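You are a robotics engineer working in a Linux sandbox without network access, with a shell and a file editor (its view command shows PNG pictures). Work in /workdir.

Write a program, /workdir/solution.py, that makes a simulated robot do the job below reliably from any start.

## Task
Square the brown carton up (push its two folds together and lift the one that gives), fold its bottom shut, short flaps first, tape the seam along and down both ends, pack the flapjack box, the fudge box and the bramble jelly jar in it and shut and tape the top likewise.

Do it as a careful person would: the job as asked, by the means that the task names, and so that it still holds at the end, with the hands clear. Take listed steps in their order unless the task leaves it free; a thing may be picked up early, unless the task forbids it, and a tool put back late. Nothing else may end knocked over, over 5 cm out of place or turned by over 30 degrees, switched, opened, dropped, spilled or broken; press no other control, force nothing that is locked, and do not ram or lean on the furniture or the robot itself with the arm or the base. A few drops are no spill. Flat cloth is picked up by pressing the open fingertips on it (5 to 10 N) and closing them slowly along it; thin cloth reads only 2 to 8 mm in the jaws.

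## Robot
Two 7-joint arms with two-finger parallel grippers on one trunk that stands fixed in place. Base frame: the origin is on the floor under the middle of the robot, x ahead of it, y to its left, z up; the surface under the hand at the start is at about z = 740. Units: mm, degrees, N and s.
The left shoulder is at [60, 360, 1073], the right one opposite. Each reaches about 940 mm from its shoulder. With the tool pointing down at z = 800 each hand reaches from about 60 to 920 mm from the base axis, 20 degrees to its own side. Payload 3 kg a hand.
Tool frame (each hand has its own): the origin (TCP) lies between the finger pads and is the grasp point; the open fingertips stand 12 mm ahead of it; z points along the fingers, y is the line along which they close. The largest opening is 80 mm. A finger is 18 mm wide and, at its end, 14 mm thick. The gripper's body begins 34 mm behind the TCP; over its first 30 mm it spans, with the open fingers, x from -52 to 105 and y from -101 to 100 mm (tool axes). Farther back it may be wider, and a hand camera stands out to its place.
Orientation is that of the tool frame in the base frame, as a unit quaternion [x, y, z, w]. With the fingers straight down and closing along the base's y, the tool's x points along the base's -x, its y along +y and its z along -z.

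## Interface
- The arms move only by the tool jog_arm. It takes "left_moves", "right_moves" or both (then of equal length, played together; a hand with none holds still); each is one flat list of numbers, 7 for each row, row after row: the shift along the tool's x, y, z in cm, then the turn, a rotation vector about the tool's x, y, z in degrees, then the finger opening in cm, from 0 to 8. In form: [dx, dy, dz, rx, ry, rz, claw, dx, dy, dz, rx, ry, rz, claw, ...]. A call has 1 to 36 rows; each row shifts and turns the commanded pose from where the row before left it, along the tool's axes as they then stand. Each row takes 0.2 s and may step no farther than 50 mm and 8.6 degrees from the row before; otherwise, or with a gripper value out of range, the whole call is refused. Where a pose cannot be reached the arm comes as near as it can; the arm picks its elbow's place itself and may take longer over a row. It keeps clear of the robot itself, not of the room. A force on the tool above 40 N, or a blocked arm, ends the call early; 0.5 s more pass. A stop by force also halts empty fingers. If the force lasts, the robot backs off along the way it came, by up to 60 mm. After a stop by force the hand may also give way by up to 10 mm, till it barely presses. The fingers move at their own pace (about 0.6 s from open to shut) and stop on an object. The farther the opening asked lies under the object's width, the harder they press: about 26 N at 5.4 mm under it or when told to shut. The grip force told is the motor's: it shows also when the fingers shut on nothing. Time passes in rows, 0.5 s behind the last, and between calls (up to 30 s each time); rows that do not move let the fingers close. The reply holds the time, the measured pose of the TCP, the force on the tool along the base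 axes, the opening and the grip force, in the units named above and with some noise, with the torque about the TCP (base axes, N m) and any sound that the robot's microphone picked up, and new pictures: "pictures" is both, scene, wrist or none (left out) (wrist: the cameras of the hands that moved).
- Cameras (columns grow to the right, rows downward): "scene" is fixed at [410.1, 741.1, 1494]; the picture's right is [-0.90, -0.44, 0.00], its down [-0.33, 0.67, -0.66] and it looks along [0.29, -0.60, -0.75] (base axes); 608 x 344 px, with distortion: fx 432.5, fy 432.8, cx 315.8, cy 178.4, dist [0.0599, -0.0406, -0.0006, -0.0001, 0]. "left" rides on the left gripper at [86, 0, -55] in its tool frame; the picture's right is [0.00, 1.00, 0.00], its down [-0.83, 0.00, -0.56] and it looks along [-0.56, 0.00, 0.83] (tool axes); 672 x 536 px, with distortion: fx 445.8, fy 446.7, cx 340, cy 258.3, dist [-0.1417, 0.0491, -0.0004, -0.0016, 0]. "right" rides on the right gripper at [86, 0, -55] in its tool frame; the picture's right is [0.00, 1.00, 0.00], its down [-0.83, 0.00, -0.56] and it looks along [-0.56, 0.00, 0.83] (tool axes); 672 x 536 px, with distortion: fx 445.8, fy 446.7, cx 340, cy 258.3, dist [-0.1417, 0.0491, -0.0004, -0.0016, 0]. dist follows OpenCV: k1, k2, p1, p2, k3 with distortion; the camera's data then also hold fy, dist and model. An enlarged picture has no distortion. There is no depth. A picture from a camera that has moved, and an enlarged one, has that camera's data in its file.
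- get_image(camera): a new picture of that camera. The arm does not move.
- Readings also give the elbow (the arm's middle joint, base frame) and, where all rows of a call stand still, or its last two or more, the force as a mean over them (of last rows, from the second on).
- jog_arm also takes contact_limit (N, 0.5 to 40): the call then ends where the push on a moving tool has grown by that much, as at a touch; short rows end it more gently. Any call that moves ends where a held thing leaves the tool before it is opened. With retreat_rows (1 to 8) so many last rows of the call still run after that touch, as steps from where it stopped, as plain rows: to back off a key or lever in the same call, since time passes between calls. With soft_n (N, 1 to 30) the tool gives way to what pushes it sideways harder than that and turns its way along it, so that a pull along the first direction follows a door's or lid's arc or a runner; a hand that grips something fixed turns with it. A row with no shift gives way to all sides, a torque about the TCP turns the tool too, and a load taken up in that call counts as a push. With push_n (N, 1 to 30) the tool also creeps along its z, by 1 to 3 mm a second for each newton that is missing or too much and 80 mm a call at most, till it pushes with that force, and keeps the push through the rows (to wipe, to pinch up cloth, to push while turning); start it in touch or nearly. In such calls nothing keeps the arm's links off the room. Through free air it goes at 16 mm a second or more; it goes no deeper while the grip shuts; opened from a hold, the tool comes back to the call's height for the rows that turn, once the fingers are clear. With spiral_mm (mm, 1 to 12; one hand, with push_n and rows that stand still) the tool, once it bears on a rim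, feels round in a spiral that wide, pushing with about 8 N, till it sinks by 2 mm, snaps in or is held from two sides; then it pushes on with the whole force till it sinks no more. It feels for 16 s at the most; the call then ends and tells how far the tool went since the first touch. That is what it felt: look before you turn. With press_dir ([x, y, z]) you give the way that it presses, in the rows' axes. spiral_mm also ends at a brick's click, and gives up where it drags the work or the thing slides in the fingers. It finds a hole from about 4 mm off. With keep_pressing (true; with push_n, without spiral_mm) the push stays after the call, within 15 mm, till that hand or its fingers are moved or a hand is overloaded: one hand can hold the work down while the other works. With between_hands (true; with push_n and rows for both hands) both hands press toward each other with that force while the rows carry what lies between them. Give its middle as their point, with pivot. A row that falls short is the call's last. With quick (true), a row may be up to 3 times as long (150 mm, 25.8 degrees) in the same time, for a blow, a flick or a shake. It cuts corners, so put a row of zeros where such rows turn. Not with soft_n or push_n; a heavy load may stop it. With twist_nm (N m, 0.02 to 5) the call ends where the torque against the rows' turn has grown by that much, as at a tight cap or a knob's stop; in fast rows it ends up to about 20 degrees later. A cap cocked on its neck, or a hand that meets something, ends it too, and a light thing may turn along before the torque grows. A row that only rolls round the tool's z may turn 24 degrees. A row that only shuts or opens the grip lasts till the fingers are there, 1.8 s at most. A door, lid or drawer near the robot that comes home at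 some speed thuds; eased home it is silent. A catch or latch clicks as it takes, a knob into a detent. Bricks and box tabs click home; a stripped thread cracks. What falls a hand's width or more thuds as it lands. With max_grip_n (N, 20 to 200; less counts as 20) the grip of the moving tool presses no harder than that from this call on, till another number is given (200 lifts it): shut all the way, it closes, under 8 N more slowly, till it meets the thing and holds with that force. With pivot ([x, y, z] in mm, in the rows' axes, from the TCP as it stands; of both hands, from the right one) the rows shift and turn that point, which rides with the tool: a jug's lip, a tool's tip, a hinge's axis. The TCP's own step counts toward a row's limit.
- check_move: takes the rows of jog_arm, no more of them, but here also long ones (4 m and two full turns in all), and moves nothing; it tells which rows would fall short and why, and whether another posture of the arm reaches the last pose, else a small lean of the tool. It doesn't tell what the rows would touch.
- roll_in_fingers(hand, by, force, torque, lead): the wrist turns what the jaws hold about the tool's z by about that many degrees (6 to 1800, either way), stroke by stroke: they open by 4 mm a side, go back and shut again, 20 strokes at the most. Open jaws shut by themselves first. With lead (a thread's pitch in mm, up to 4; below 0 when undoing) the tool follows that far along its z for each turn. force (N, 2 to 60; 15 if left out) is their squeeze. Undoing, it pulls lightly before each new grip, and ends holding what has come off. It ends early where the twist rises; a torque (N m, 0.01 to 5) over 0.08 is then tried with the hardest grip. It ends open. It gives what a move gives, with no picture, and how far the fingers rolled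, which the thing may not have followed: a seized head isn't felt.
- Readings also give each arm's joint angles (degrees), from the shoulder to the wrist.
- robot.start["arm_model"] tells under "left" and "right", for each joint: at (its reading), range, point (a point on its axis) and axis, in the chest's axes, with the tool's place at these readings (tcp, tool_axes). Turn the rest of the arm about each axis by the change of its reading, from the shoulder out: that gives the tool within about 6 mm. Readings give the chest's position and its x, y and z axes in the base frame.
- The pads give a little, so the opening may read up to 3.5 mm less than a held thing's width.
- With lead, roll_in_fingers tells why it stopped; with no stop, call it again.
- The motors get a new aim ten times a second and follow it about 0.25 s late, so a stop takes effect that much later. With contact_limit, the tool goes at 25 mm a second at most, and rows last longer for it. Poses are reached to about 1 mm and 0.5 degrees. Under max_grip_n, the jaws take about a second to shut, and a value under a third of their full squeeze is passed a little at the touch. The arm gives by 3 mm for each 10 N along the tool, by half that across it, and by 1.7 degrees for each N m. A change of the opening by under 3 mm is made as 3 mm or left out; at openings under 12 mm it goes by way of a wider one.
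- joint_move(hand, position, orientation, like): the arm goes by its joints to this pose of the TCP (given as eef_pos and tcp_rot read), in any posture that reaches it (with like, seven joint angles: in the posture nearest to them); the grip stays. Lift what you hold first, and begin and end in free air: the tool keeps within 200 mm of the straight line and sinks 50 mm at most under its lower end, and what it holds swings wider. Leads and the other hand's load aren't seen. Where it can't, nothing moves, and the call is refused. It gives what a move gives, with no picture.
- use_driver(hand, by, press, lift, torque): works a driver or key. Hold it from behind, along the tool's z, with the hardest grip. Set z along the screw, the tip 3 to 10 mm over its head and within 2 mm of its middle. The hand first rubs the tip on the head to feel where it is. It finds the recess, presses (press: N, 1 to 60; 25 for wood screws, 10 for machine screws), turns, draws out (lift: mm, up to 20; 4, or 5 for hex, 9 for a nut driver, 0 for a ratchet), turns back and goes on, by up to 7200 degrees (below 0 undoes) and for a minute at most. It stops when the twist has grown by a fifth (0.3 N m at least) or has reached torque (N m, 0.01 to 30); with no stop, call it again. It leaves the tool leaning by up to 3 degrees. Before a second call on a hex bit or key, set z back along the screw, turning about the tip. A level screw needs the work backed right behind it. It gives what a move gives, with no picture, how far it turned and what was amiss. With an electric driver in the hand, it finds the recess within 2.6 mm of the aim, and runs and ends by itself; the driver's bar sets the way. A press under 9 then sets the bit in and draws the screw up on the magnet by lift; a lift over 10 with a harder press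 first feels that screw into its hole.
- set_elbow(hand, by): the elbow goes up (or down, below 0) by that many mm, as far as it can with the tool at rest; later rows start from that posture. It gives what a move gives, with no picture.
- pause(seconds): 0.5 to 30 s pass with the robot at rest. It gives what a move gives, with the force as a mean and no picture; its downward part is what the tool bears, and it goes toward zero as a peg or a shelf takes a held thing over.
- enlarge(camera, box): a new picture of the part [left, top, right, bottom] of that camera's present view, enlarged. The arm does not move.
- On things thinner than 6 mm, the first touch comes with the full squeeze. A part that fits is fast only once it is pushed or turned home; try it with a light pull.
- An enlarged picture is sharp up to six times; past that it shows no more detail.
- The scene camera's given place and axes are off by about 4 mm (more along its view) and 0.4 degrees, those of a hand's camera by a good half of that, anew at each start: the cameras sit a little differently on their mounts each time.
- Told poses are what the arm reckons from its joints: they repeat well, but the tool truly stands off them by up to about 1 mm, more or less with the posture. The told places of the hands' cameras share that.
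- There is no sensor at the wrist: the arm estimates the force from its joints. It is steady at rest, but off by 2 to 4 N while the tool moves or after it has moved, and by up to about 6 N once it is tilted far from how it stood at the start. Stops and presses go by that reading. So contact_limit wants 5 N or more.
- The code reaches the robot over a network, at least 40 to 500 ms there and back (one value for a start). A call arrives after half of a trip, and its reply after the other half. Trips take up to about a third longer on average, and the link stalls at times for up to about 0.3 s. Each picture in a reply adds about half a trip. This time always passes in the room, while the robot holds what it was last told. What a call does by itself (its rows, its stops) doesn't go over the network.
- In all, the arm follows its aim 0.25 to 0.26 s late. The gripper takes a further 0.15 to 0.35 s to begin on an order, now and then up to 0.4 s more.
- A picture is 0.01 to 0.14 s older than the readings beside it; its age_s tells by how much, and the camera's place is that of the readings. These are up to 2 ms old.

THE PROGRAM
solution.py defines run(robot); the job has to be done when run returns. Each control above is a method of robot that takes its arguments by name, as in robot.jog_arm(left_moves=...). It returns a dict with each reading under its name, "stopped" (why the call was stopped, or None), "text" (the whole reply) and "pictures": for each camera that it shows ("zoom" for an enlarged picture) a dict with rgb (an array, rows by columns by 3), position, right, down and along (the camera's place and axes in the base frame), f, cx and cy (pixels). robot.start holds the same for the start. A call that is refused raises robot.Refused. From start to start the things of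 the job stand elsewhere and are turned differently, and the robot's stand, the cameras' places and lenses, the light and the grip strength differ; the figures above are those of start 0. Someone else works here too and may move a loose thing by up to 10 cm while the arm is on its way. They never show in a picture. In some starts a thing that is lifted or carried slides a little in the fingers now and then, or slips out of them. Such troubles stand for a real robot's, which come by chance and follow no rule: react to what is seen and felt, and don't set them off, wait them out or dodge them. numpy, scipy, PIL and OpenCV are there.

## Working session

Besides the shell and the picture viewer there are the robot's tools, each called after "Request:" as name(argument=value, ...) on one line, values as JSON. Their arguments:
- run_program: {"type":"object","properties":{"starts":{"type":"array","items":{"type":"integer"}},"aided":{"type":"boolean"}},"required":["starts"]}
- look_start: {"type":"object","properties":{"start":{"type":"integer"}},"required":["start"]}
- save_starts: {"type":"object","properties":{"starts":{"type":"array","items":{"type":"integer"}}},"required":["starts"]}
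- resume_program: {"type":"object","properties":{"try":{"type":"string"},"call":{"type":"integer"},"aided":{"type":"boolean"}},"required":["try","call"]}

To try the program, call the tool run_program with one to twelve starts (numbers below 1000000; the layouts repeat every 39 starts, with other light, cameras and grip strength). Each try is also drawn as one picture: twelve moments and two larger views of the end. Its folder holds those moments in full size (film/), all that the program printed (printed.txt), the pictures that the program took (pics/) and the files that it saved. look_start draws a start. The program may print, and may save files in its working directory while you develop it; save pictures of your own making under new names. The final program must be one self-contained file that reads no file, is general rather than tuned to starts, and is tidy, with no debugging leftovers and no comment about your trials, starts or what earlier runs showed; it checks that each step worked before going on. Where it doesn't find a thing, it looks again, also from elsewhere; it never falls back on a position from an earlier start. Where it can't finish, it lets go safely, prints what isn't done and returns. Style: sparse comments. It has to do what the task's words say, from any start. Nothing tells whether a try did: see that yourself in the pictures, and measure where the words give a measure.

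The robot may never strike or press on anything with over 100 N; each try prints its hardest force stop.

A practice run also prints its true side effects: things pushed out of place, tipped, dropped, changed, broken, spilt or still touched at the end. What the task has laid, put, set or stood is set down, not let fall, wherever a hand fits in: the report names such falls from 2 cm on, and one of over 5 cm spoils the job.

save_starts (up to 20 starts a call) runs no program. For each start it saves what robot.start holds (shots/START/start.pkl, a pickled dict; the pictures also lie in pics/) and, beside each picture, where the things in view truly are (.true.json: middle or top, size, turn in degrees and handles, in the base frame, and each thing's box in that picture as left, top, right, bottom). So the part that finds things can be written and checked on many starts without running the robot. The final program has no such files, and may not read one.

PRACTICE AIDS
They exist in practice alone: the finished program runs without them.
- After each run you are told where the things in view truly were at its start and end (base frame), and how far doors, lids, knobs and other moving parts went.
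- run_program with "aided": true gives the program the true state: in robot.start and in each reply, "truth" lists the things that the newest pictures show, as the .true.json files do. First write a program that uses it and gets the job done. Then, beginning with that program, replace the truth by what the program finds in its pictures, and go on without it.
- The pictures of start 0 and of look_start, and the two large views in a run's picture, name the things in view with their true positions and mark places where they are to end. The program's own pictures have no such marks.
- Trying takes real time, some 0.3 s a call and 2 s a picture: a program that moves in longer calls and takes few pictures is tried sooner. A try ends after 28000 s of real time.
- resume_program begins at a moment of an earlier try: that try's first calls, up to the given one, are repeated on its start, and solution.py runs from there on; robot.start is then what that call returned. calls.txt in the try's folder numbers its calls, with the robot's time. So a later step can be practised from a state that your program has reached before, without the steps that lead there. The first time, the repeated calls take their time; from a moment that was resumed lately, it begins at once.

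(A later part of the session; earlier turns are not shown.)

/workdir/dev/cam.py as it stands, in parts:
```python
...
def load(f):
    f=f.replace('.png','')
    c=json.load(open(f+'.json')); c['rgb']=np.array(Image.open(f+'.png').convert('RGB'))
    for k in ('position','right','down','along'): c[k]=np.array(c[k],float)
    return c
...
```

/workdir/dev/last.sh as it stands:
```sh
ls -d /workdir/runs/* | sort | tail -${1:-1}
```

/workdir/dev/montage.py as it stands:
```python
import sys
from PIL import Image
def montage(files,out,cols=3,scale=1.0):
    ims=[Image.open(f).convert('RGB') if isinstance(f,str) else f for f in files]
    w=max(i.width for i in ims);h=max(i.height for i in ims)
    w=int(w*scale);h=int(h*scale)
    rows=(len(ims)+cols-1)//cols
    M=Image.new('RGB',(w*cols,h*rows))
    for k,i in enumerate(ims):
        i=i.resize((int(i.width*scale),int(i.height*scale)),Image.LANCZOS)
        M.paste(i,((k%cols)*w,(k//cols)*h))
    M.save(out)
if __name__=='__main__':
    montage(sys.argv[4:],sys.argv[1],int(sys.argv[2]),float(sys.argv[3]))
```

Request:
run_program(starts=[30], aided=true)

```text
start 30: the program ran to its end; ended at 34 s after 20 calls; force stops 0; side effects: treat gun is still touched; picture: runs/017_start30/film.png
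truly, at the start (base frame, mm): brown carton middle [632.0, 126.0, 754.0], turned -90.0 degrees; flapjack box middle [642.0, 387.0, 772.0], turned 146.0 degrees; brown carton inside top [587.0, 126.0, 835.0], turned -90.0 degrees; fudge box middle [484.0, 296.0, 770.0], turned 45.0 degrees; bramble jelly jar middle [773.0, 326.0, 783.0], turned 125.0 degrees; brown carton back wall middle [632.0, -34.0, 763.0], turned to 178.0 degrees (shut 90.0, open 0.0); brown carton back bottom flap middle [541.0, -34.0, 763.0], turned to 0.0 degrees (shut 90.0, open 0.0); brown carton back top flap middle [723.0, -34.0, 763.0], turned to 0.0 degrees (shut 90.0, open 0.0); packing board middle [632.0, 26.0, 746.0], turned -90.0 degrees; brown carton front bottom flap middle [541.0, 126.0, 754.0], turned to 0.0 degrees (shut 90.0, open 0.0); brown carton left wall middle [632.0, 161.0, 760.0], turned to 2.0 degrees (shut 90.0, open 0.0); brown carton front top flap middle [723.0, 126.0, 754.0], turned to 0.0 degrees (shut 90.0, open 0.0); brown carton left bottom flap middle [545.0, 161.0, 760.0], turned to 0.0 degrees (shut 90.0, open 0.0); brown carton left top flap middle [719.0, 161.0, 760.0], turned to 0.0 degrees (shut 90.0, open 0.0); blue tape gun middle [636.0, -277.0, 781.0], turned 5.0 degrees; apple middle [398.0, 754.0, 827.0], turned -160.0 degrees
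truly, at the end (base frame, mm): flapjack box middle [642.0, 387.0, 772.0], turned 146.0 degrees; brown carton inside top [587.0, 126.0, 835.0], turned -90.0 degrees; fudge box middle [484.0, 296.0, 770.0], turned 45.0 degrees; bramble jelly jar middle [773.0, 326.0, 783.0], turned 125.0 degrees; blue tape gun middle [708.0, 16.0, 918.0], turned 107.0 degrees; brown carton left top flap middle [719.0, 161.0, 760.0], turned to 0.0 degrees (shut 90.0, open 0.0); brown carton left wall middle [632.0, 161.0, 760.0], turned to 2.0 degrees (shut 90.0, open 0.0); brown carton front top flap middle [723.0, 126.0, 754.0], turned to 0.1 degrees (shut 90.0, open 0.0); brown carton back top flap middle [723.0, -34.0, 763.0], turned to 0.4 degrees (shut 90.0, open 0.0); brown carton left bottom flap middle [544.0, 161.0, 760.0], turned to 0.0 degrees (shut 90.0, open 0.0); brown carton back wall middle [632.0, -34.0, 763.0], turned to 178.0 degrees (shut 90.0, open 0.0); packing board middle [632.0, 26.0, 746.0], turned -90.0 degrees; brown carton front bottom flap middle [541.0, 126.0, 754.0], turned to 0.0 degrees (shut 90.0, open 0.0); brown carton back bottom flap middle [541.0, -34.0, 763.0], turned to 0.0 degrees (shut 90.0, open 0.0); carton leaflet middle [960.0, 225.0, 873.0], turned -91.0 degrees
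truly, parts that move: brown carton back wall turns from 90 (shut) to 0 (open) degrees: 178 at the start, 178 to 178 on the way, 178 at the end; brown carton back bottom flap turns from 90 (shut) to 0 (open) degrees: 0 at the start, 0 to 0 on the way, 0 at the end; brown carton back top flap turns from 90 (shut) to 0 (open) degrees: 0 at the start, 0 to 0.5 on the way, 0.4 at the end; brown carton front bottom flap turns from 90 (shut) to 0 (open) degrees: 0 at the start, 0 to 0 on the way, 0 at the end; brown carton left wall turns from 90 (shut) to 0 (open) degrees: 2 at the start, 2 to 2 on the way, 2 at the end; brown carton front top flap turns from 90 (shut) to 0 (open) degrees: 0 at the start, 0 to 0.1 on the way, 0.1 at the end; brown carton left bottom flap turns from 90 (shut) to 0 (open) degrees: 0 at the start, 0 to 0 on the way, 0 at the end; brown carton left top flap turns from 90 (shut) to 0 (open) degrees: 0 at the start, 0 to 0 on the way, 0 at the end
```

```bash
cd /workdir; D=$(sh dev/last.sh); cat $D/log.txt | cut -c1-300; python3 dev/montage.py tmp/m.png 3 0.9 $(ls $D/pics/*left.png | tail -3)
```

```text
1 setup right [ 35.3  14.5 -28.5 129.1  11.1  38.6  -6.1] [24.7 36.5 30.7] -> [ 32.9  14.2 -26.2 129.1  10.   38.7  -5.5] [-0.3 -0.2  0. ] 
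2  r p(596,-298,814) e(0,0,0) F(0,-1,0) w45  
3  r p(595,-298,784) e(0,0,0) F(1,-3,-1) w45  
5  r p(595,-298,784) e(0,0,0) F(0,0,0) w22  {'left_mean force': [0.48, -0.36, 0.31], 'right_mean force': [1.23, -3.28, -0.4]}   gun  (636,-277,781) 5.0 0 in tool (-42,17,3) (52,-1,3) grip 27.7 22.1 T [0.49, 0.09, 0.16]
7  r p(595,-298,804) e(-1,0,0) F(0,1,-4) w22     gun  (635,-277,801) 5.0 0 in tool (-42,17,3) (51,-1,3) grip 26.5 21.8 T [0.31, 0.35, 0.04]
8  r p(595,-237,904) e(-1,0,0) F(0,3,-4) w22     gun  (635,-217,901) 5.0 0 in tool (-42,17,3) (51,0,3) grip 27.5 21.8 T [0.12, 0.34, -0.09]
9  r p(766,13,1021) e(0,0,1) F(-4,2,-1) w22     gun  (783,16,979) 26.0 90 in tool (-42,17,3) (52,0,2) grip 26.9 21.8 T [-0.18, 0.15, -0.32]
10 setup left [-28.3  51.8  23.6  97.   71.   85.5  36.9] [54.2 47.2 40. ] -> [-27.7  51.8  22.9  96.8  71.4  86.1  37.1] [ 0.6  0.  -0.4] 
13  r p(766,13,977) e(0,0,1) F(0,0,-1) w22  
14  r p(766,13,960) e(0,0,15) F(2,-2,0) w22 stopped in row 1 (right hand): the force on the tool changed by as much as was asked; the commanded pose now lies on the row's line, as far along as the tool got    gun  (783,16,918) 98.0 90 in tool (-42,17,3) (52,0,3) grip 27.2 21.8 T [0.02, -0.12, -0.12]
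16  r p(766,13,960) e(0,0,2) F(2,-2,4) w22  
17  r p(741,14,960) e(0,0,2) F(1,0,7) w22     gun  (759,16,918) 103.0 90 in tool (-42,18,2) (52,0,3) grip 26.9 21.8 T [0.23, 0.11, -0.17]     C [632, 126, 754] -90.0 0 bw=178 lw=2
18  r p(716,13,961) e(0,0,2) F(1,0,9) w22     gun  (734,16,918) 73.0 90 in tool (-43,18,3) (51,0,2) grip 27.1 21.8 T [0.01, 0.02, -0.2]     C [632, 126, 754] -90.0 0 bw=178 lw=2
19  r p(690,13,960) e(0,0,2) F(0,0,8) w22     gun  (708,16,918) 119.0 90 in tool (-42,18,3) (52,1,3) grip 27.1 21.8 T [0.16, 0.11, -0.3]     C [632, 126, 754] -90.0 0 bw=178 lw=2
```

```bash
cd /workdir; ls; ls runs; cat dev/lib1.py
```

```text
dev
pics
runs
shots
solution.py
start0
tmp
002_start1
004_start0
005_start0
006_start0
007_start30
008_start30
009_start30
010_start30
011_start2
012_start4
013_start4
014_start4
015_start4
016_start4
017_start30
import numpy as np, cv2, pickle, os
from scipy.spatial.transform import Rotation as Rot
np.set_printoptions(precision=1, suppress=True, linewidth=200)
LOG=open('log.txt','w')
def log(*a,nl=True):
    print(('\n' if nl else '')+' '.join(str(v) for v in a),file=LOG,flush=True,end='')
def unit(v):
    v=np.asarray(v,float); return v/np.linalg.norm(v)
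def frame(z,x=None,y=None):
    z=unit(z)
    if x is not None:
        x=np.asarray(x,float); x=unit(x-z*(x@z)); y=np.cross(z,x)
    else:
        y=np.asarray(y,float); y=unit(y-z*(y@z)); x=np.cross(y,z)
    return np.column_stack([x,y,z])
def rot(axis,deg): return Rot.from_rotvec(unit(axis)*np.radians(deg)).as_matrix()
def ii(v): return '('+','.join('%d'%round(float(a)) for a in v)+')'
def V(*a): return np.array(a,float)
X,Y,Z=np.eye(3)
sin=lambda d: np.sin(np.radians(d)); cos=lambda d: np.cos(np.radians(d))
DOWN=frame(-Z,x=-X)
CAMP=np.array([86,0,-55.]); CAMA=np.array([-0.561,0,0.828])
H=('left','right')
STD=('time','eef_pos','tcp_rot','contact_force','wrist_torque','gripper_width','grasp_force','joint angles','elbow','chest','text','pictures','truth','stopped','arm_model','joints allow','so far')
class B:
    def __init__(s,robot,res=None):
        s.r=robot; s.last=robot.start; s.T={}; s.n=0
        s.cmd={h:s.meas(h) for h in H}
        s.grip={h:s.last[h+'_gripper_width'] for h in H}
        s.take(robot.start); s.F0={h:np.zeros(3) for h in H}; s.m={}; s.saved=-1
        os.makedirs('st',exist_ok=True)
        if res:
            T=s.T
            s.n,s.cmd,s.grip,s.F0,s.T,s.m=pickle.load(open(f'/workdir/runs/{res[0]}/st/{res[1]}.pkl','rb')); s.T.update(T)
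    def save(s):
        pickle.dump((s.n,s.cmd,s.grip,s.F0,s.T,s.m),open(f'st/{s.n}.pkl','wb'))
    def take(s,r):
        if 'left_eef_pos' in r: s.last=r
        t=r.get('truth')
        if t:
            for a in (t['things'] if isinstance(t,dict) else t): s.T[a['name'].replace('brown carton ','')]=a
        return r
    def call(s,name,**kw):
        s.save(); s.n+=1
        return s.take(getattr(s.r,name)(**kw))
    def meas(s,h):
        return np.array(s.last[h+'_eef_pos'],float),Rot.from_quat(s.last[h+'_tcp_rot']).as_matrix()
    def F(s,h): return np.array(s.last[h+'_contact_force'])-s.F0[h]
    def tare(s):
        s.call('pause',seconds=0.5)
        s.F0={h:np.array(s.last[h+'_contact_force']) for h in H}
    def play(s,step=45,astep=8,tag='',quiet=False,left=None,right=None,**kw):
        paths={h:p for h,p in zip(H,(left,right)) if p}; grip=dict(s.grip)
        cur={h:s.cmd[h] for h in paths}; rows={h:[] for h in paths}; poses={h:[] for h in paths}
        for k in range(len(next(iter(paths.values())))):
            seg={};n=1
            for h,path in paths.items():
                w=path[k]; p=np.asarray(w[0],float); R=w[1]
                if len(w)>2 and w[2] is not None: grip[h]=w[2]
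                rv=Rot.from_matrix(cur[h][1].T@R).as_rotvec()
                seg[h]=(p,R,rv)
                n=int(max(n,np.ceil(np.linalg.norm(p-cur[h][0])/step),np.ceil(np.degrees(np.linalg.norm(rv))/astep)))
            for h,(p,R,rv) in seg.items():
                p0,R0=cur[h]
                for i in range(n):
                    Ri=R0@Rot.from_rotvec(rv*i/n).as_matrix()
                    rows[h].append(list(Ri.T@(p-p0)/n/10)+list(np.degrees(rv)/n)+[min(8,grip[h]/10)])
                    poses[h].append((p0+(p-p0)*(i+1)/n,R0@Rot.from_rotvec(rv*(i+1)/n).as_matrix()))
                cur[h]=(p,R)
        N=len(next(iter(rows.values()))); ok=True
        for i in range(0,N,36):
            r=s.call('jog_arm',**{h+'_moves':[float(v) for q in rows[h][i:i+36] for v in q] for h in paths},**kw)
            extra={k:v for k,v in r.items() if not any(t in k for t in STD)}
            short=[h for h in paths if any(k.startswith(h) and 'reach' in k for k in extra)]
            for h in paths:
                s.cmd[h]=poses[h][min(N,i+36)-1]; s.grip[h]=rows[h][min(N,i+36)-1][6]*10
            txt=' | '.join(f"{h[0]} p{ii(s.meas(h)[0])} e{ii(s.meas(h)[0]-s.cmd[h][0])} F{ii(s.F(h))} w{r[h+'_gripper_width']:.0f}" for h in paths)
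            if not quiet or r['stopped'] or extra: log(s.n,tag,txt,r['stopped'] or '',extra or '')
            if r['stopped'] or short or 'push_n' in kw or 'soft_n' in kw:
                for h in paths: s.cmd[h]=s.meas(h)
                if r['stopped'] or short: ok=False; break
        return ok
    def go(s,h,p=None,R=None,g=None,**kw):
        return s.play(**{h:[(s.cmd[h][0] if p is None else p,s.cmd[h][1] if R is None else R,g)]},**kw)
    def rel(s,h,d,**kw): return s.go(h,s.cmd[h][0]+np.asarray(d,float),**kw)
    def q(s,h): return np.array(s.last[h+'_joint angles'])
    def lookpose(s,target,along,dist,xhint):
        R=frame(along,x=xhint)@frame(CAMA,x=[1,0,0]).T
        return np.asarray(target,float)-unit(along)*dist-R@CAMP,R
    def look(s,h,*a,**kw):
        return s.go(h,*s.lookpose(*a),**kw)
    def pic(s,cam='scene'):
        return s.call('get_image',camera=cam)['pictures'][cam]
    def state(s,tag=''):
        c=s.T.get('brown carton',{})
        log('   ',tag,'C',[int(v) for v in c.get('centre',[])],c.get('yaw'),c.get('tilt'),' '.join(''.join(w[0] for w in n.split())+'=%d'%t['now'] for n,t in sorted(s.T.items()) if 'now' in t and abs(t['now'])>1),nl=False)
def zoom(b,h,p,half):
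    c=b.pic(h)
    d=np.array(p)-c['position']; z=d@c['along']
    u=c['cx']+c['f']*(d@c['right'])/z; v=c['cy']+c['f']*(d@c['down'])/z
    return b.call('enlarge',camera=h,box=[int(u-half),int(v-half*.8),int(u+half),int(v+half*.8)])
def gunstate(b,tag=''):
    t=[v for k,v in b.T.items() if 'tape gun' in k][0]; p,R=b.meas('right')
    log('   gun',tag,ii(t['centre']),t['yaw'],t['tilt'],'in tool',ii(R.T@(V(*t['centre'])-p)),ii(R.T@(V(*t['handles'][0])-p)),'grip',b.last['right_grasp_force'],b.last['right_gripper_width'],'T',b.last['right_wrist_torque'],nl=False)
TG=np.diag([-1.,1,-1]); GRIP=V(-183.5,33.5,3)
def gunpose(roller,s,lean):
    """s: direction of travel; lean: handle toward s"""
    x=-(Z*cos(lean)+s*sin(lean)); y=-s*cos(lean)+Z*sin(lean); G=np.column_stack([x,y,np.cross(x,y)])
    return roller+G@GRIP,G@TG
```

```bash
cd /workdir; cat dev/plan.py; cat dev/e1.py
```

```text
DH=[(0,0,0),(0,0,-90),(0,316,90),(82.5,0,90),(-82.5,384,-90),(0,0,90),(88,0,90)]
SG={'left':np.array([-1,1,-1,-1,-1,-1,-1]),'right':np.array([1,1,1,-1,1,-1,1])}
OFF=np.array([0,0,0,0,0,180,0])
BASE={'left':np.array([60,360,1073.]),'right':np.array([60,-360,1073.])}
LO=np.array([-164,-99,-164,6,-164,-33,-209.]); HI=np.array([164,99,164,174,164,179,119.])
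ARM=np.array([(1,0,-120,0,62),(1,0,-170,0,62),(2,0,0,-100,62),(2,0,0,-55,57),(2,82,60,0,56),(2,82,20,0,56),(3,0,0,20,56),(3,0,0,60,56),(3,-82,95,0,58),(3,-82,55,0,56),
 (4,0,0,-220,56),(4,0,50,-180,46),(4,0,80,-130,36),(4,0,85,-70,40),(4,0,82,0,52),(4,0,30,0,52),(5,0,0,9,52),(5,88,35,0,48),(5,88,-15,0,48),(5,45,0,0,50)],float)
HAND=np.array([(0,0,-130,48),(0,0,-165,46),(0,-62,-128,26),(0,90,-115,15),(88,0,-64,20),(50,0,-82,8),(-41,0,-62,18)]+[(0,y,z,21) for y in(-81,-40,0,40,81) for z in(-54,-88)],float)
SPH=np.vstack([ARM,np.c_[np.full(len(HAND),6),-HAND[:,0],-HAND[:,1],HAND[:,2]+207,HAND[:,3]]])
def chain(h,Q):
    Q=np.radians(np.atleast_2d(Q)*SG[h]+OFF); N=len(Q)
    T=np.tile(np.eye(4),(N,1,1)); T[:,:3,3]=BASE[h]; out=np.zeros((N,7,4,4))
    for j,(a,d,al) in enumerate(DH):
        ca,sa=cos(al),sin(al); c,s=np.cos(Q[:,j]),np.sin(Q[:,j]); M=np.zeros((N,4,4))
        M[:,0,0]=c;M[:,0,1]=-s;M[:,0,3]=a;M[:,1,0]=s*ca;M[:,1,1]=c*ca;M[:,1,2]=-sa;M[:,1,3]=-d*sa
        M[:,2,0]=s*sa;M[:,2,1]=c*sa;M[:,2,2]=ca;M[:,2,3]=d*ca;M[:,3,3]=1
        T=T@M; out[:,j]=T
    return out
def jac(h,Q):
    T=chain(h,Q); p=T[:,6,:3,3]+207*T[:,6,:3,2]; R=T[:,6,:3,:3]*[-1,-1,1]
    A=T[:,:,:3,2]*SG[h][:,None]
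    return np.concatenate([np.cross(A,p[:,None]-T[:,:,:3,3])/1000,A],2).transpose(0,2,1),p,R
def solve(h,Q,p,R,it=3,cap=.35):
    Q=np.array(np.atleast_2d(Q),float)
    for k in range(it+1):
        J,p0,R0=jac(h,Q)
        e=np.c_[(p-p0)/1000,Rot.from_matrix(R@R0.transpose(0,2,1)).as_rotvec()]
        if k==it: break
        d=(J.transpose(0,2,1)@np.linalg.solve(J@J.transpose(0,2,1)+2e-5*np.eye(6),e[...,None]))[...,0]
        Q+=np.degrees(d*np.minimum(1,cap/(np.abs(d).max(1,keepdims=True)+1e-9)))
    return Q,np.linalg.norm(e[:,:3],axis=1)*1000+np.degrees(np.linalg.norm(e[:,3:],axis=1))
def spheres(h,Q):
    T=chain(h,Q)[:,SPH[:,0].astype(int)]
    return np.einsum('nkij,kj->nki',T[:,:,:3,:3],SPH[:,1:4])+T[:,:,:3,3]
def dense(path,step=30,astep=8):
    out=[path[0][:2]]
    for a,b in zip(path,path[1:]):
        rv=Rot.from_matrix(a[1].T@b[1]).as_rotvec()
        n=int(max(1,np.ceil(np.linalg.norm(b[0]-a[0])/step),np.ceil(np.degrees(np.linalg.norm(rv))/astep)))
        out+=[(a[0]+(b[0]-a[0])*i/n,a[1]@Rot.from_rotvec(rv*i/n).as_matrix()) for i in range(1,n+1)]
    return out
def boxdist(P,lo,hi):
    d=np.maximum(np.array(lo)-P,P-np.array(hi))
    return np.linalg.norm(np.maximum(d,0),axis=-1)+np.minimum(d.max(-1),0)
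class Room:
    """board frame: x = v away from the robot, y = u to the left"""
    def __init__(s,c,yaw):
        s.o=V(c[0],c[1],0); s.R=rot(Z,yaw)
    def W(s,p): return s.o+np.asarray(p,float)@s.R.T
    def L(s,p): return (np.asarray(p,float)-s.o)@s.R
    def clear(s,P):
        P=s.L(P)
        d=np.minimum.reduce([boxdist(P,(-335,-2000,0),(2000,-450,3000)),P[...,1]+620,
            boxdist(P,(-200,-450,0),(900,460,752))+25,boxdist(P,(-1500,470,0),(20,2000,780)),boxdist(P,(-440,590,0),(-120,920,930)),boxdist(P,(480,-500,0),(900,500,1600)),
            boxdist((P-V(215,0,740))@rot(Y,-58),(0,-60,-200),(310,400,0))])
        return d-SPH[:,4]
def margin(Q): return np.minimum(Q-LO,HI-Q).min(-1)
_rng=np.random.default_rng(0)
SEEDS=np.array([[a,b,c,d,0,70,0] for a in(-70,-35,0,35,70,100) for b in(-25,25,60) for c in(-90,-60,-30,0,30,60,90) for d in (100,)],float)
def postures(h,p,R):
    S=np.vstack([SEEDS+[0,0,0,0,e,0,f] for e,f in((0,-45),(80,-45),(-80,-45))])
    Q,e=solve(h,S,p,R,it=25)
    Q=(Q-(LO+HI)/2+180)%360-180+(LO+HI)/2
    Q=Q[(e<.5)&(margin(Q)>2)]
    _,i=np.unique(np.round(Q/8),axis=0,return_index=True)
    return Q[i]
def rate(h,room,Q,path,other=None):
    worst=np.full((len(Q),3),1e3); Q0=Q
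    for p,R in dense(path):
        Q1,e=solve(h,Q,p,R); jump=np.abs(Q1-Q).max(1); Q=Q1
        P=spheres(h,Q); c=room.clear(P).min(1)
        if other is not None:
            c=np.minimum(c,(np.linalg.norm(P[:,:,None]-other[None,None],axis=-1)-SPH[:,4,None]-SPH[:,4]).min((1,2)))
        m=np.minimum(np.minimum(margin(Q),Q[:,3]-25),np.where(e>1,-e,1e3))
        worst=np.minimum(worst,np.c_[c,m,40-jump])
    return worst,Q
def choose(h,room,path,near=None,other=None):
    Q=postures(h,*path[0][:2])
    if not len(Q): return None,None
    w,_=rate(h,room,Q,path,other)
    sc=np.minimum(np.minimum(w[:,0]/40,w[:,1]/20),np.minimum(w[:,2]/15,1))
    if near is not None: sc=sc-np.linalg.norm(Q-near,axis=1)/500
    i=np.argmax(sc); return Q[i],w[i]
def setup(b,h,room,path):
    q,w=choose(h,room,path,b.q(h))
    p,R=path[0][:2]
    assert w[0]>5 and w[1]>3,(h,w)
    r=b.call('joint_move',hand=h,position=[float(v) for v in p],orientation=[float(v) for v in Rot.from_matrix(R).as_quat()],like=[float(v) for v in q])
    b.cmd[h]=(np.array(p,float),R)
    log(b.n,'setup',h,q,w,'->',b.q(h),b.meas(h)[0]-p,r['stopped'] or '')
def run(robot):
    b=B(robot); t=b.T['packing board']; room=Room(t['centre'],t['yaw']+90); b.m['board']=t
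    g=b.T['blue tape gun']; G=rot(Z,g['yaw']); ro=V(*g['centre'])+G@V(141.5,-50.5,0)
    p=ro+G@GRIP; R=G@TG
    c=V(*b.T['brown carton']['centre']); s=-X; r0=V(c[0]+100,c[1]-110,765+12)
    up=[(p+V(0,0,120),R),(p,R),(p+V(0,60,120),R),(p+V(0,200,250),R),gunpose(r0+V(0,0,60),s,0),gunpose(r0,s,0),gunpose(r0+s*200,s,30)]
    setup(b,'right',room,up)
    b.go('right',p+V(0,0,30),g=45); b.go('right',p,step=10); b.tare()
    b.go('right',g=0); b.call('pause',seconds=.5); gunstate(b)
    b.rel('right',V(0,0,20),step=5); gunstate(b)
    b.play(right=up[2:3],step=20); gunstate(b)
    b.play(right=up[3:5],step=25,astep=6); gunstate(b)
    lp=b.lookpose(r0+V(-50,0,30),V(0,-.85,-.5),330,Z)
    setup(b,'left',room,[lp]); b.pic('left'); b.tare()
    b.go('right',*gunpose(r0+V(0,0,15),s,0),step=15)
    b.go('right',*gunpose(r0+V(0,0,-15),s,0),contact_limit=6); gunstate(b); b.state()
    b.pic('left'); b.save()
    b.rel('right',V(0,0,-2))
    for k in range(3):
        b.rel('right',s*25,step=5); gunstate(b); b.state()
    b.pic('left'); b.save()
```

View /workdir/tmp/m.png

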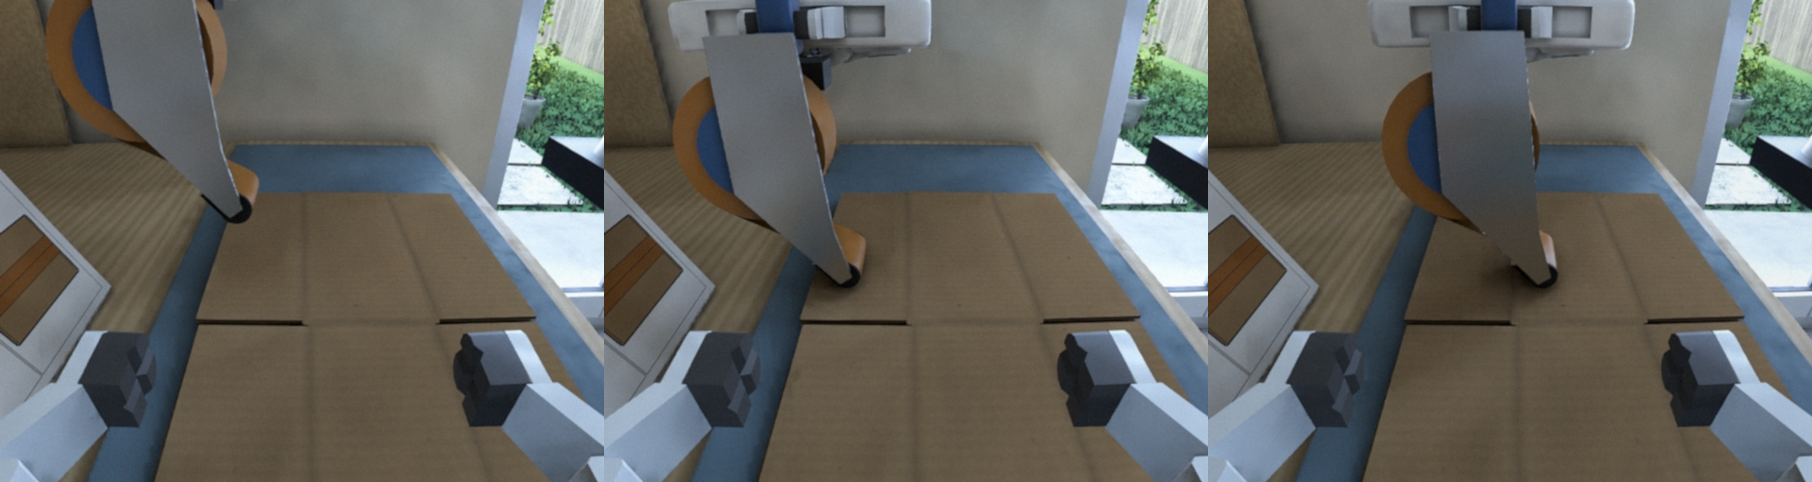

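```bash
cd /workdir; ls runs/017_start30 runs/017_start30/pics; cat runs/017_start30/log.txt; echo; cat runs/017_start30/calls.txt | cut -c1-150; python3 -c "
import cv2,glob
f=sorted(glob.glob('runs/017_start30/pics/*left.png'))
print(f)
a=cv2.imread(f[-1])[120:380,160:480]
cv2.imwrite('tmp/m.png',cv2.resize(a,None,fx=4,fy=4,interpolation=cv2.INTER_CUBIC))
"
```

```text
runs/017_start30:
calls.txt
film
film.png
log.txt
pics
printed.txt
solution.py
st

runs/017_start30/pics:
000_left.json
000_left.png
000_right.json
000_right.png
000_scene.json
000_scene.png
014_left.json
014_left.png
019_left.json
019_left.png
025_left.json
025_left.png

1 setup right [ 35.3  14.5 -28.5 129.1  11.1  38.6  -6.1] [24.7 36.5 30.7] -> [ 32.9  14.2 -26.2 129.1  10.   38.7  -5.5] [-0.3 -0.2  0. ] 
2  r p(596,-298,814) e(0,0,0) F(0,-1,0) w45  
3  r p(595,-298,784) e(0,0,0) F(1,-3,-1) w45  
5  r p(595,-298,784) e(0,0,0) F(0,0,0) w22  {'left_mean force': [0.48, -0.36, 0.31], 'right_mean force': [1.23, -3.28, -0.4]}   gun  (636,-277,781) 5.0 0 in tool (-42,17,3) (52,-1,3) grip 27.7 22.1 T [0.49, 0.09, 0.16]
7  r p(595,-298,804) e(-1,0,0) F(0,1,-4) w22     gun  (635,-277,801) 5.0 0 in tool (-42,17,3) (51,-1,3) grip 26.5 21.8 T [0.31, 0.35, 0.04]
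8  r p(595,-237,904) e(-1,0,0) F(0,3,-4) w22     gun  (635,-217,901) 5.0 0 in tool (-42,17,3) (51,0,3) grip 27.5 21.8 T [0.12, 0.34, -0.09]
9  r p(766,13,1021) e(0,0,1) F(-4,2,-1) w22     gun  (783,16,979) 26.0 90 in tool (-42,17,3) (52,0,2) grip 26.9 21.8 T [-0.18, 0.15, -0.32]
10 setup left [-28.3  51.8  23.6  97.   71.   85.5  36.9] [54.2 47.2 40. ] -> [-27.7  51.8  22.9  96.8  71.4  86.1  37.1] [ 0.6  0.  -0.4] 
13  r p(766,13,977) e(0,0,1) F(0,0,-1) w22  
14  r p(766,13,960) e(0,0,15) F(2,-2,0) w22 stopped in row 1 (right hand): the force on the tool changed by as much as was asked; the commanded pose now lies on the row's line, as far along as the tool got    gun  (783,16,918) 98.0 90 in tool (-42,17,3) (52,0,3) grip 27.2 21.8 T [0.02, -0.12, -0.12]     C [632, 126, 754] -90.0 0 bw=178 lw=2
16  r p(766,13,960) e(0,0,2) F(2,-2,4) w22  
17  r p(741,14,960) e(0,0,2) F(1,0,7) w22     gun  (759,16,918) 103.0 90 in tool (-42,18,2) (52,0,3) grip 26.9 21.8 T [0.23, 0.11, -0.17]     C [632, 126, 754] -90.0 0 bw=178 lw=2
18  r p(716,13,961) e(0,0,2) F(1,0,9) w22     gun  (734,16,918) 73.0 90 in tool (-43,18,3) (51,0,2) grip 27.1 21.8 T [0.01, 0.02, -0.2]     C [632, 126, 754] -90.0 0 bw=178 lw=2
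19  r p(690,13,960) e(0,0,2) F(0,0,8) w22     gun  (708,16,918) 119.0 90 in tool (-42,18,3) (52,1,3) grip 27.1 21.8 T [0.16, 0.11, -0.3]     C [632, 126, 754] -90.0 0 bw=178 lw=2
1 2.2 s joint_move
2 3.8 s jog_arm
3 5.1 s jog_arm
4 6.3 s pause
5 8.2 s jog_arm
6 9.3 s pause
7 10.8 s jog_arm
8 12.7 s jog_arm
9 19.2 s jog_arm
10 22.4 s joint_move
11 22.6 s get_image
12 23.9 s pause
13 25.2 s jog_arm
14 26.9 s jog_arm
15 27.1 s get_image
16 28.1 s jog_arm
17 29.8 s jog_arm
18 31.5 s jog_arm
19 33.2 s jog_arm
20 33.4 s get_image
['runs/017_start30/pics/000_left.png', 'runs/017_start30/pics/014_left.png', 'runs/017_start30/pics/019_left.png', 'runs/017_start30/pics/025_left.png']
```

View /workdir/tmp/m.png

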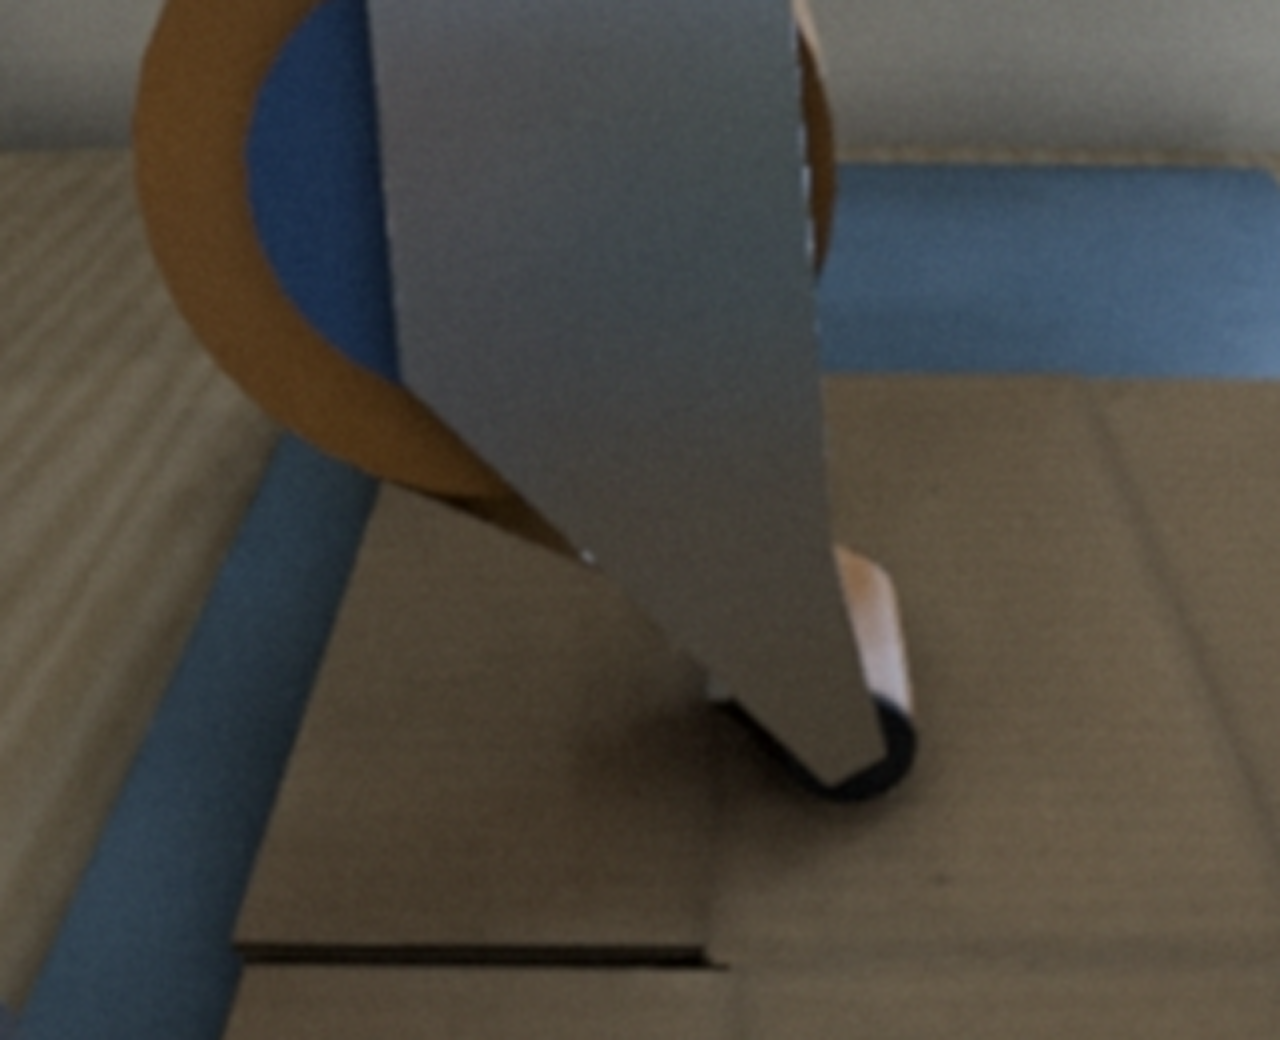

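```bash
cd /workdir; ls runs/*/pics | grep -i zoom | head -30; ls runs/*/pics/*zoom*.png; ls tmp; cat shots/4/pics/000_scene.true.json | python3 -c "
import json,sys
d=json.load(sys.stdin)
for t in (d['things'] if isinstance(d,dict) else d): print(t)
if isinstance(d,dict): print([k for k in d])
" | cut -c1-400
```

```text
003_zoom.json
003_zoom.png
004_zoom.json
004_zoom.png
007_zoom.json
007_zoom.png
010_zoom.json
010_zoom.png
014_zoom.json
014_zoom.png
005_zoom.json
005_zoom.png
009_zoom.json
009_zoom.png
013_zoom.json
013_zoom.png
004_zoom.json
004_zoom.png
011_zoom.json
011_zoom.png
runs/004_start0/pics/003_zoom.png
runs/004_start0/pics/004_zoom.png
runs/005_start0/pics/007_zoom.png
runs/005_start0/pics/010_zoom.png
runs/005_start0/pics/014_zoom.png
runs/006_start0/pics/005_zoom.png
runs/006_start0/pics/009_zoom.png
runs/006_start0/pics/013_zoom.png
runs/012_start4/pics/004_zoom.png
runs/012_start4/pics/011_zoom.png
a.png
m.png
{'name': 'brown carton', 'centre': [623.0, 123.0, 754.0], 'size': [230.0, 101.0, 4.0], 'yaw': -90.0, 'tilt': 0, 'foot_top_z': [752.0, 755.0]}
{'name': 'flapjack box', 'centre': [581.0, 412.0, 772.0], 'size': [115.0, 50.0, 40.0], 'yaw': 8.0, 'tilt': 0, 'foot_top_z': [752.0, 792.0], 'box': [212, 155, 236, 205]}
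{'name': 'brown carton inside', 'top': [579.0, 123.0, 835.0], 'size': [218.0, 148.0], 'yaw': -90.0}
{'name': 'fudge box', 'centre': [694.0, 354.0, 770.0], 'size': [85.0, 48.0, 36.0], 'yaw': 87.0, 'tilt': 0, 'foot_top_z': [752.0, 788.0], 'box': [235, 124, 274, 152]}
{'name': 'bramble jelly jar', 'centre': [764.0, 394.0, 783.0], 'size': [52.0, 52.0, 63.0], 'yaw': -103.0, 'tilt': 0, 'foot_top_z': [752.0, 815.0], 'box': [230, 94, 254, 122]}
{'name': 'brown carton back bottom flap', 'centre': [531.0, -37.0, 763.0], 'handles': [[499.0, -74.0, 763.0]], 'moves': 'turns', 'axis': [-0.01, -1.0, 0.0], 'pivot': [572.0, -37.0, 763.0], 'now': 0.0, 'shut_open': [90.0, 0.0], 'box': [360, 200, 447, 239]}
{'name': 'brown carton back wall', 'centre': [623.0, -37.0, 763.0], 'moves': 'turns', 'axis': [-1.0, 0.01, 0.0], 'pivot': [622.0, -152.0, 761.0], 'now': 178.0, 'shut_open': [90.0, 0.0], 'box': [361, 159, 459, 209]}
{'name': 'brown carton front bottom flap', 'centre': [532.0, 123.0, 754.0], 'handles': [[500.0, 160.0, 754.0]], 'moves': 'turns', 'axis': [0.01, 1.0, 0.0], 'pivot': [573.0, 123.0, 754.0], 'now': 0.0, 'shut_open': [90.0, 0.0], 'box': [293, 200, 385, 237]}
{'name': 'packing board', 'centre': [623.0, 23.0, 746.0], 'size': [800.0, 340.0, 12.0], 'yaw': -90.0, 'tilt': 0, 'foot_top_z': [740.0, 752.0], 'box': [216, 101, 552, 273]}
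{'name': 'brown carton left bottom flap', 'centre': [536.0, 158.0, 760.0], 'handles': [[504.0, 133.0, 761.0]], 'moves': 'turns', 'axis': [-0.01, -1.0, 0.03], 'pivot': [577.0, 158.0, 760.0], 'now': 0.0, 'shut_open': [90.0, 0.0], 'box': [293, 191, 361, 231]}
{'name': 'brown carton left wall', 'centre': [624.0, 158.0, 760.0], 'moves': 'turns', 'axis': [-1.0, 0.01, 0.0], 'pivot': [623.0, 78.0, 761.0], 'now': 2.0, 'shut_open': [90.0, 0.0], 'box': [295, 153, 365, 198]}
{'name': 'brown carton back top flap', 'centre': [714.0, -38.0, 763.0], 'handles': [[746.0, -38.0, 763.0]], 'moves': 'turns', 'axis': [0.01, 1.0, 0.0], 'pivot': [673.0, -38.0, 763.0], 'now': 0.0, 'shut_open': [90.0, 0.0], 'box': [367, 127, 431, 159]}
{'name': 'mandarin', 'centre': [389.0, 778.0, 878.0], 'size': [62.0, 62.0, 47.0], 'yaw': 160.0, 'tilt': 24, 'foot_top_z': [840.0, 915.0], 'box': [0, 225, 37, 256]}
{'name': 'apple', 'centre': [398.0, 754.0, 827.0], 'size': [75.0, 75.0, 66.0], 'yaw': -160.0, 'tilt': 25, 'foot_top_z': [775.0, 879.0], 'box': [29, 223, 52, 258]}
{'name': 'orange', 'centre': [331.0, 728.0, 832.0], 'size': [74.0, 76.0, 72.0], 'yaw': -86.0, 'tilt': 13, 'foot_top_z': [788.0, 875.0], 'box': [30, 255, 72, 292]}
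{'name': 'brown carton front top flap', 'centre': [715.0, 122.0, 754.0], 'handles': [[747.0, 122.0, 754.0]], 'moves': 'turns', 'axis': [-0.01, -1.0, 0.0], 'pivot': [674.0, 122.0, 754.0], 'now': 0.0, 'shut_open': [90.0, 0.0], 'box': [306, 122, 369, 160]}
['time_s', 'things']
```

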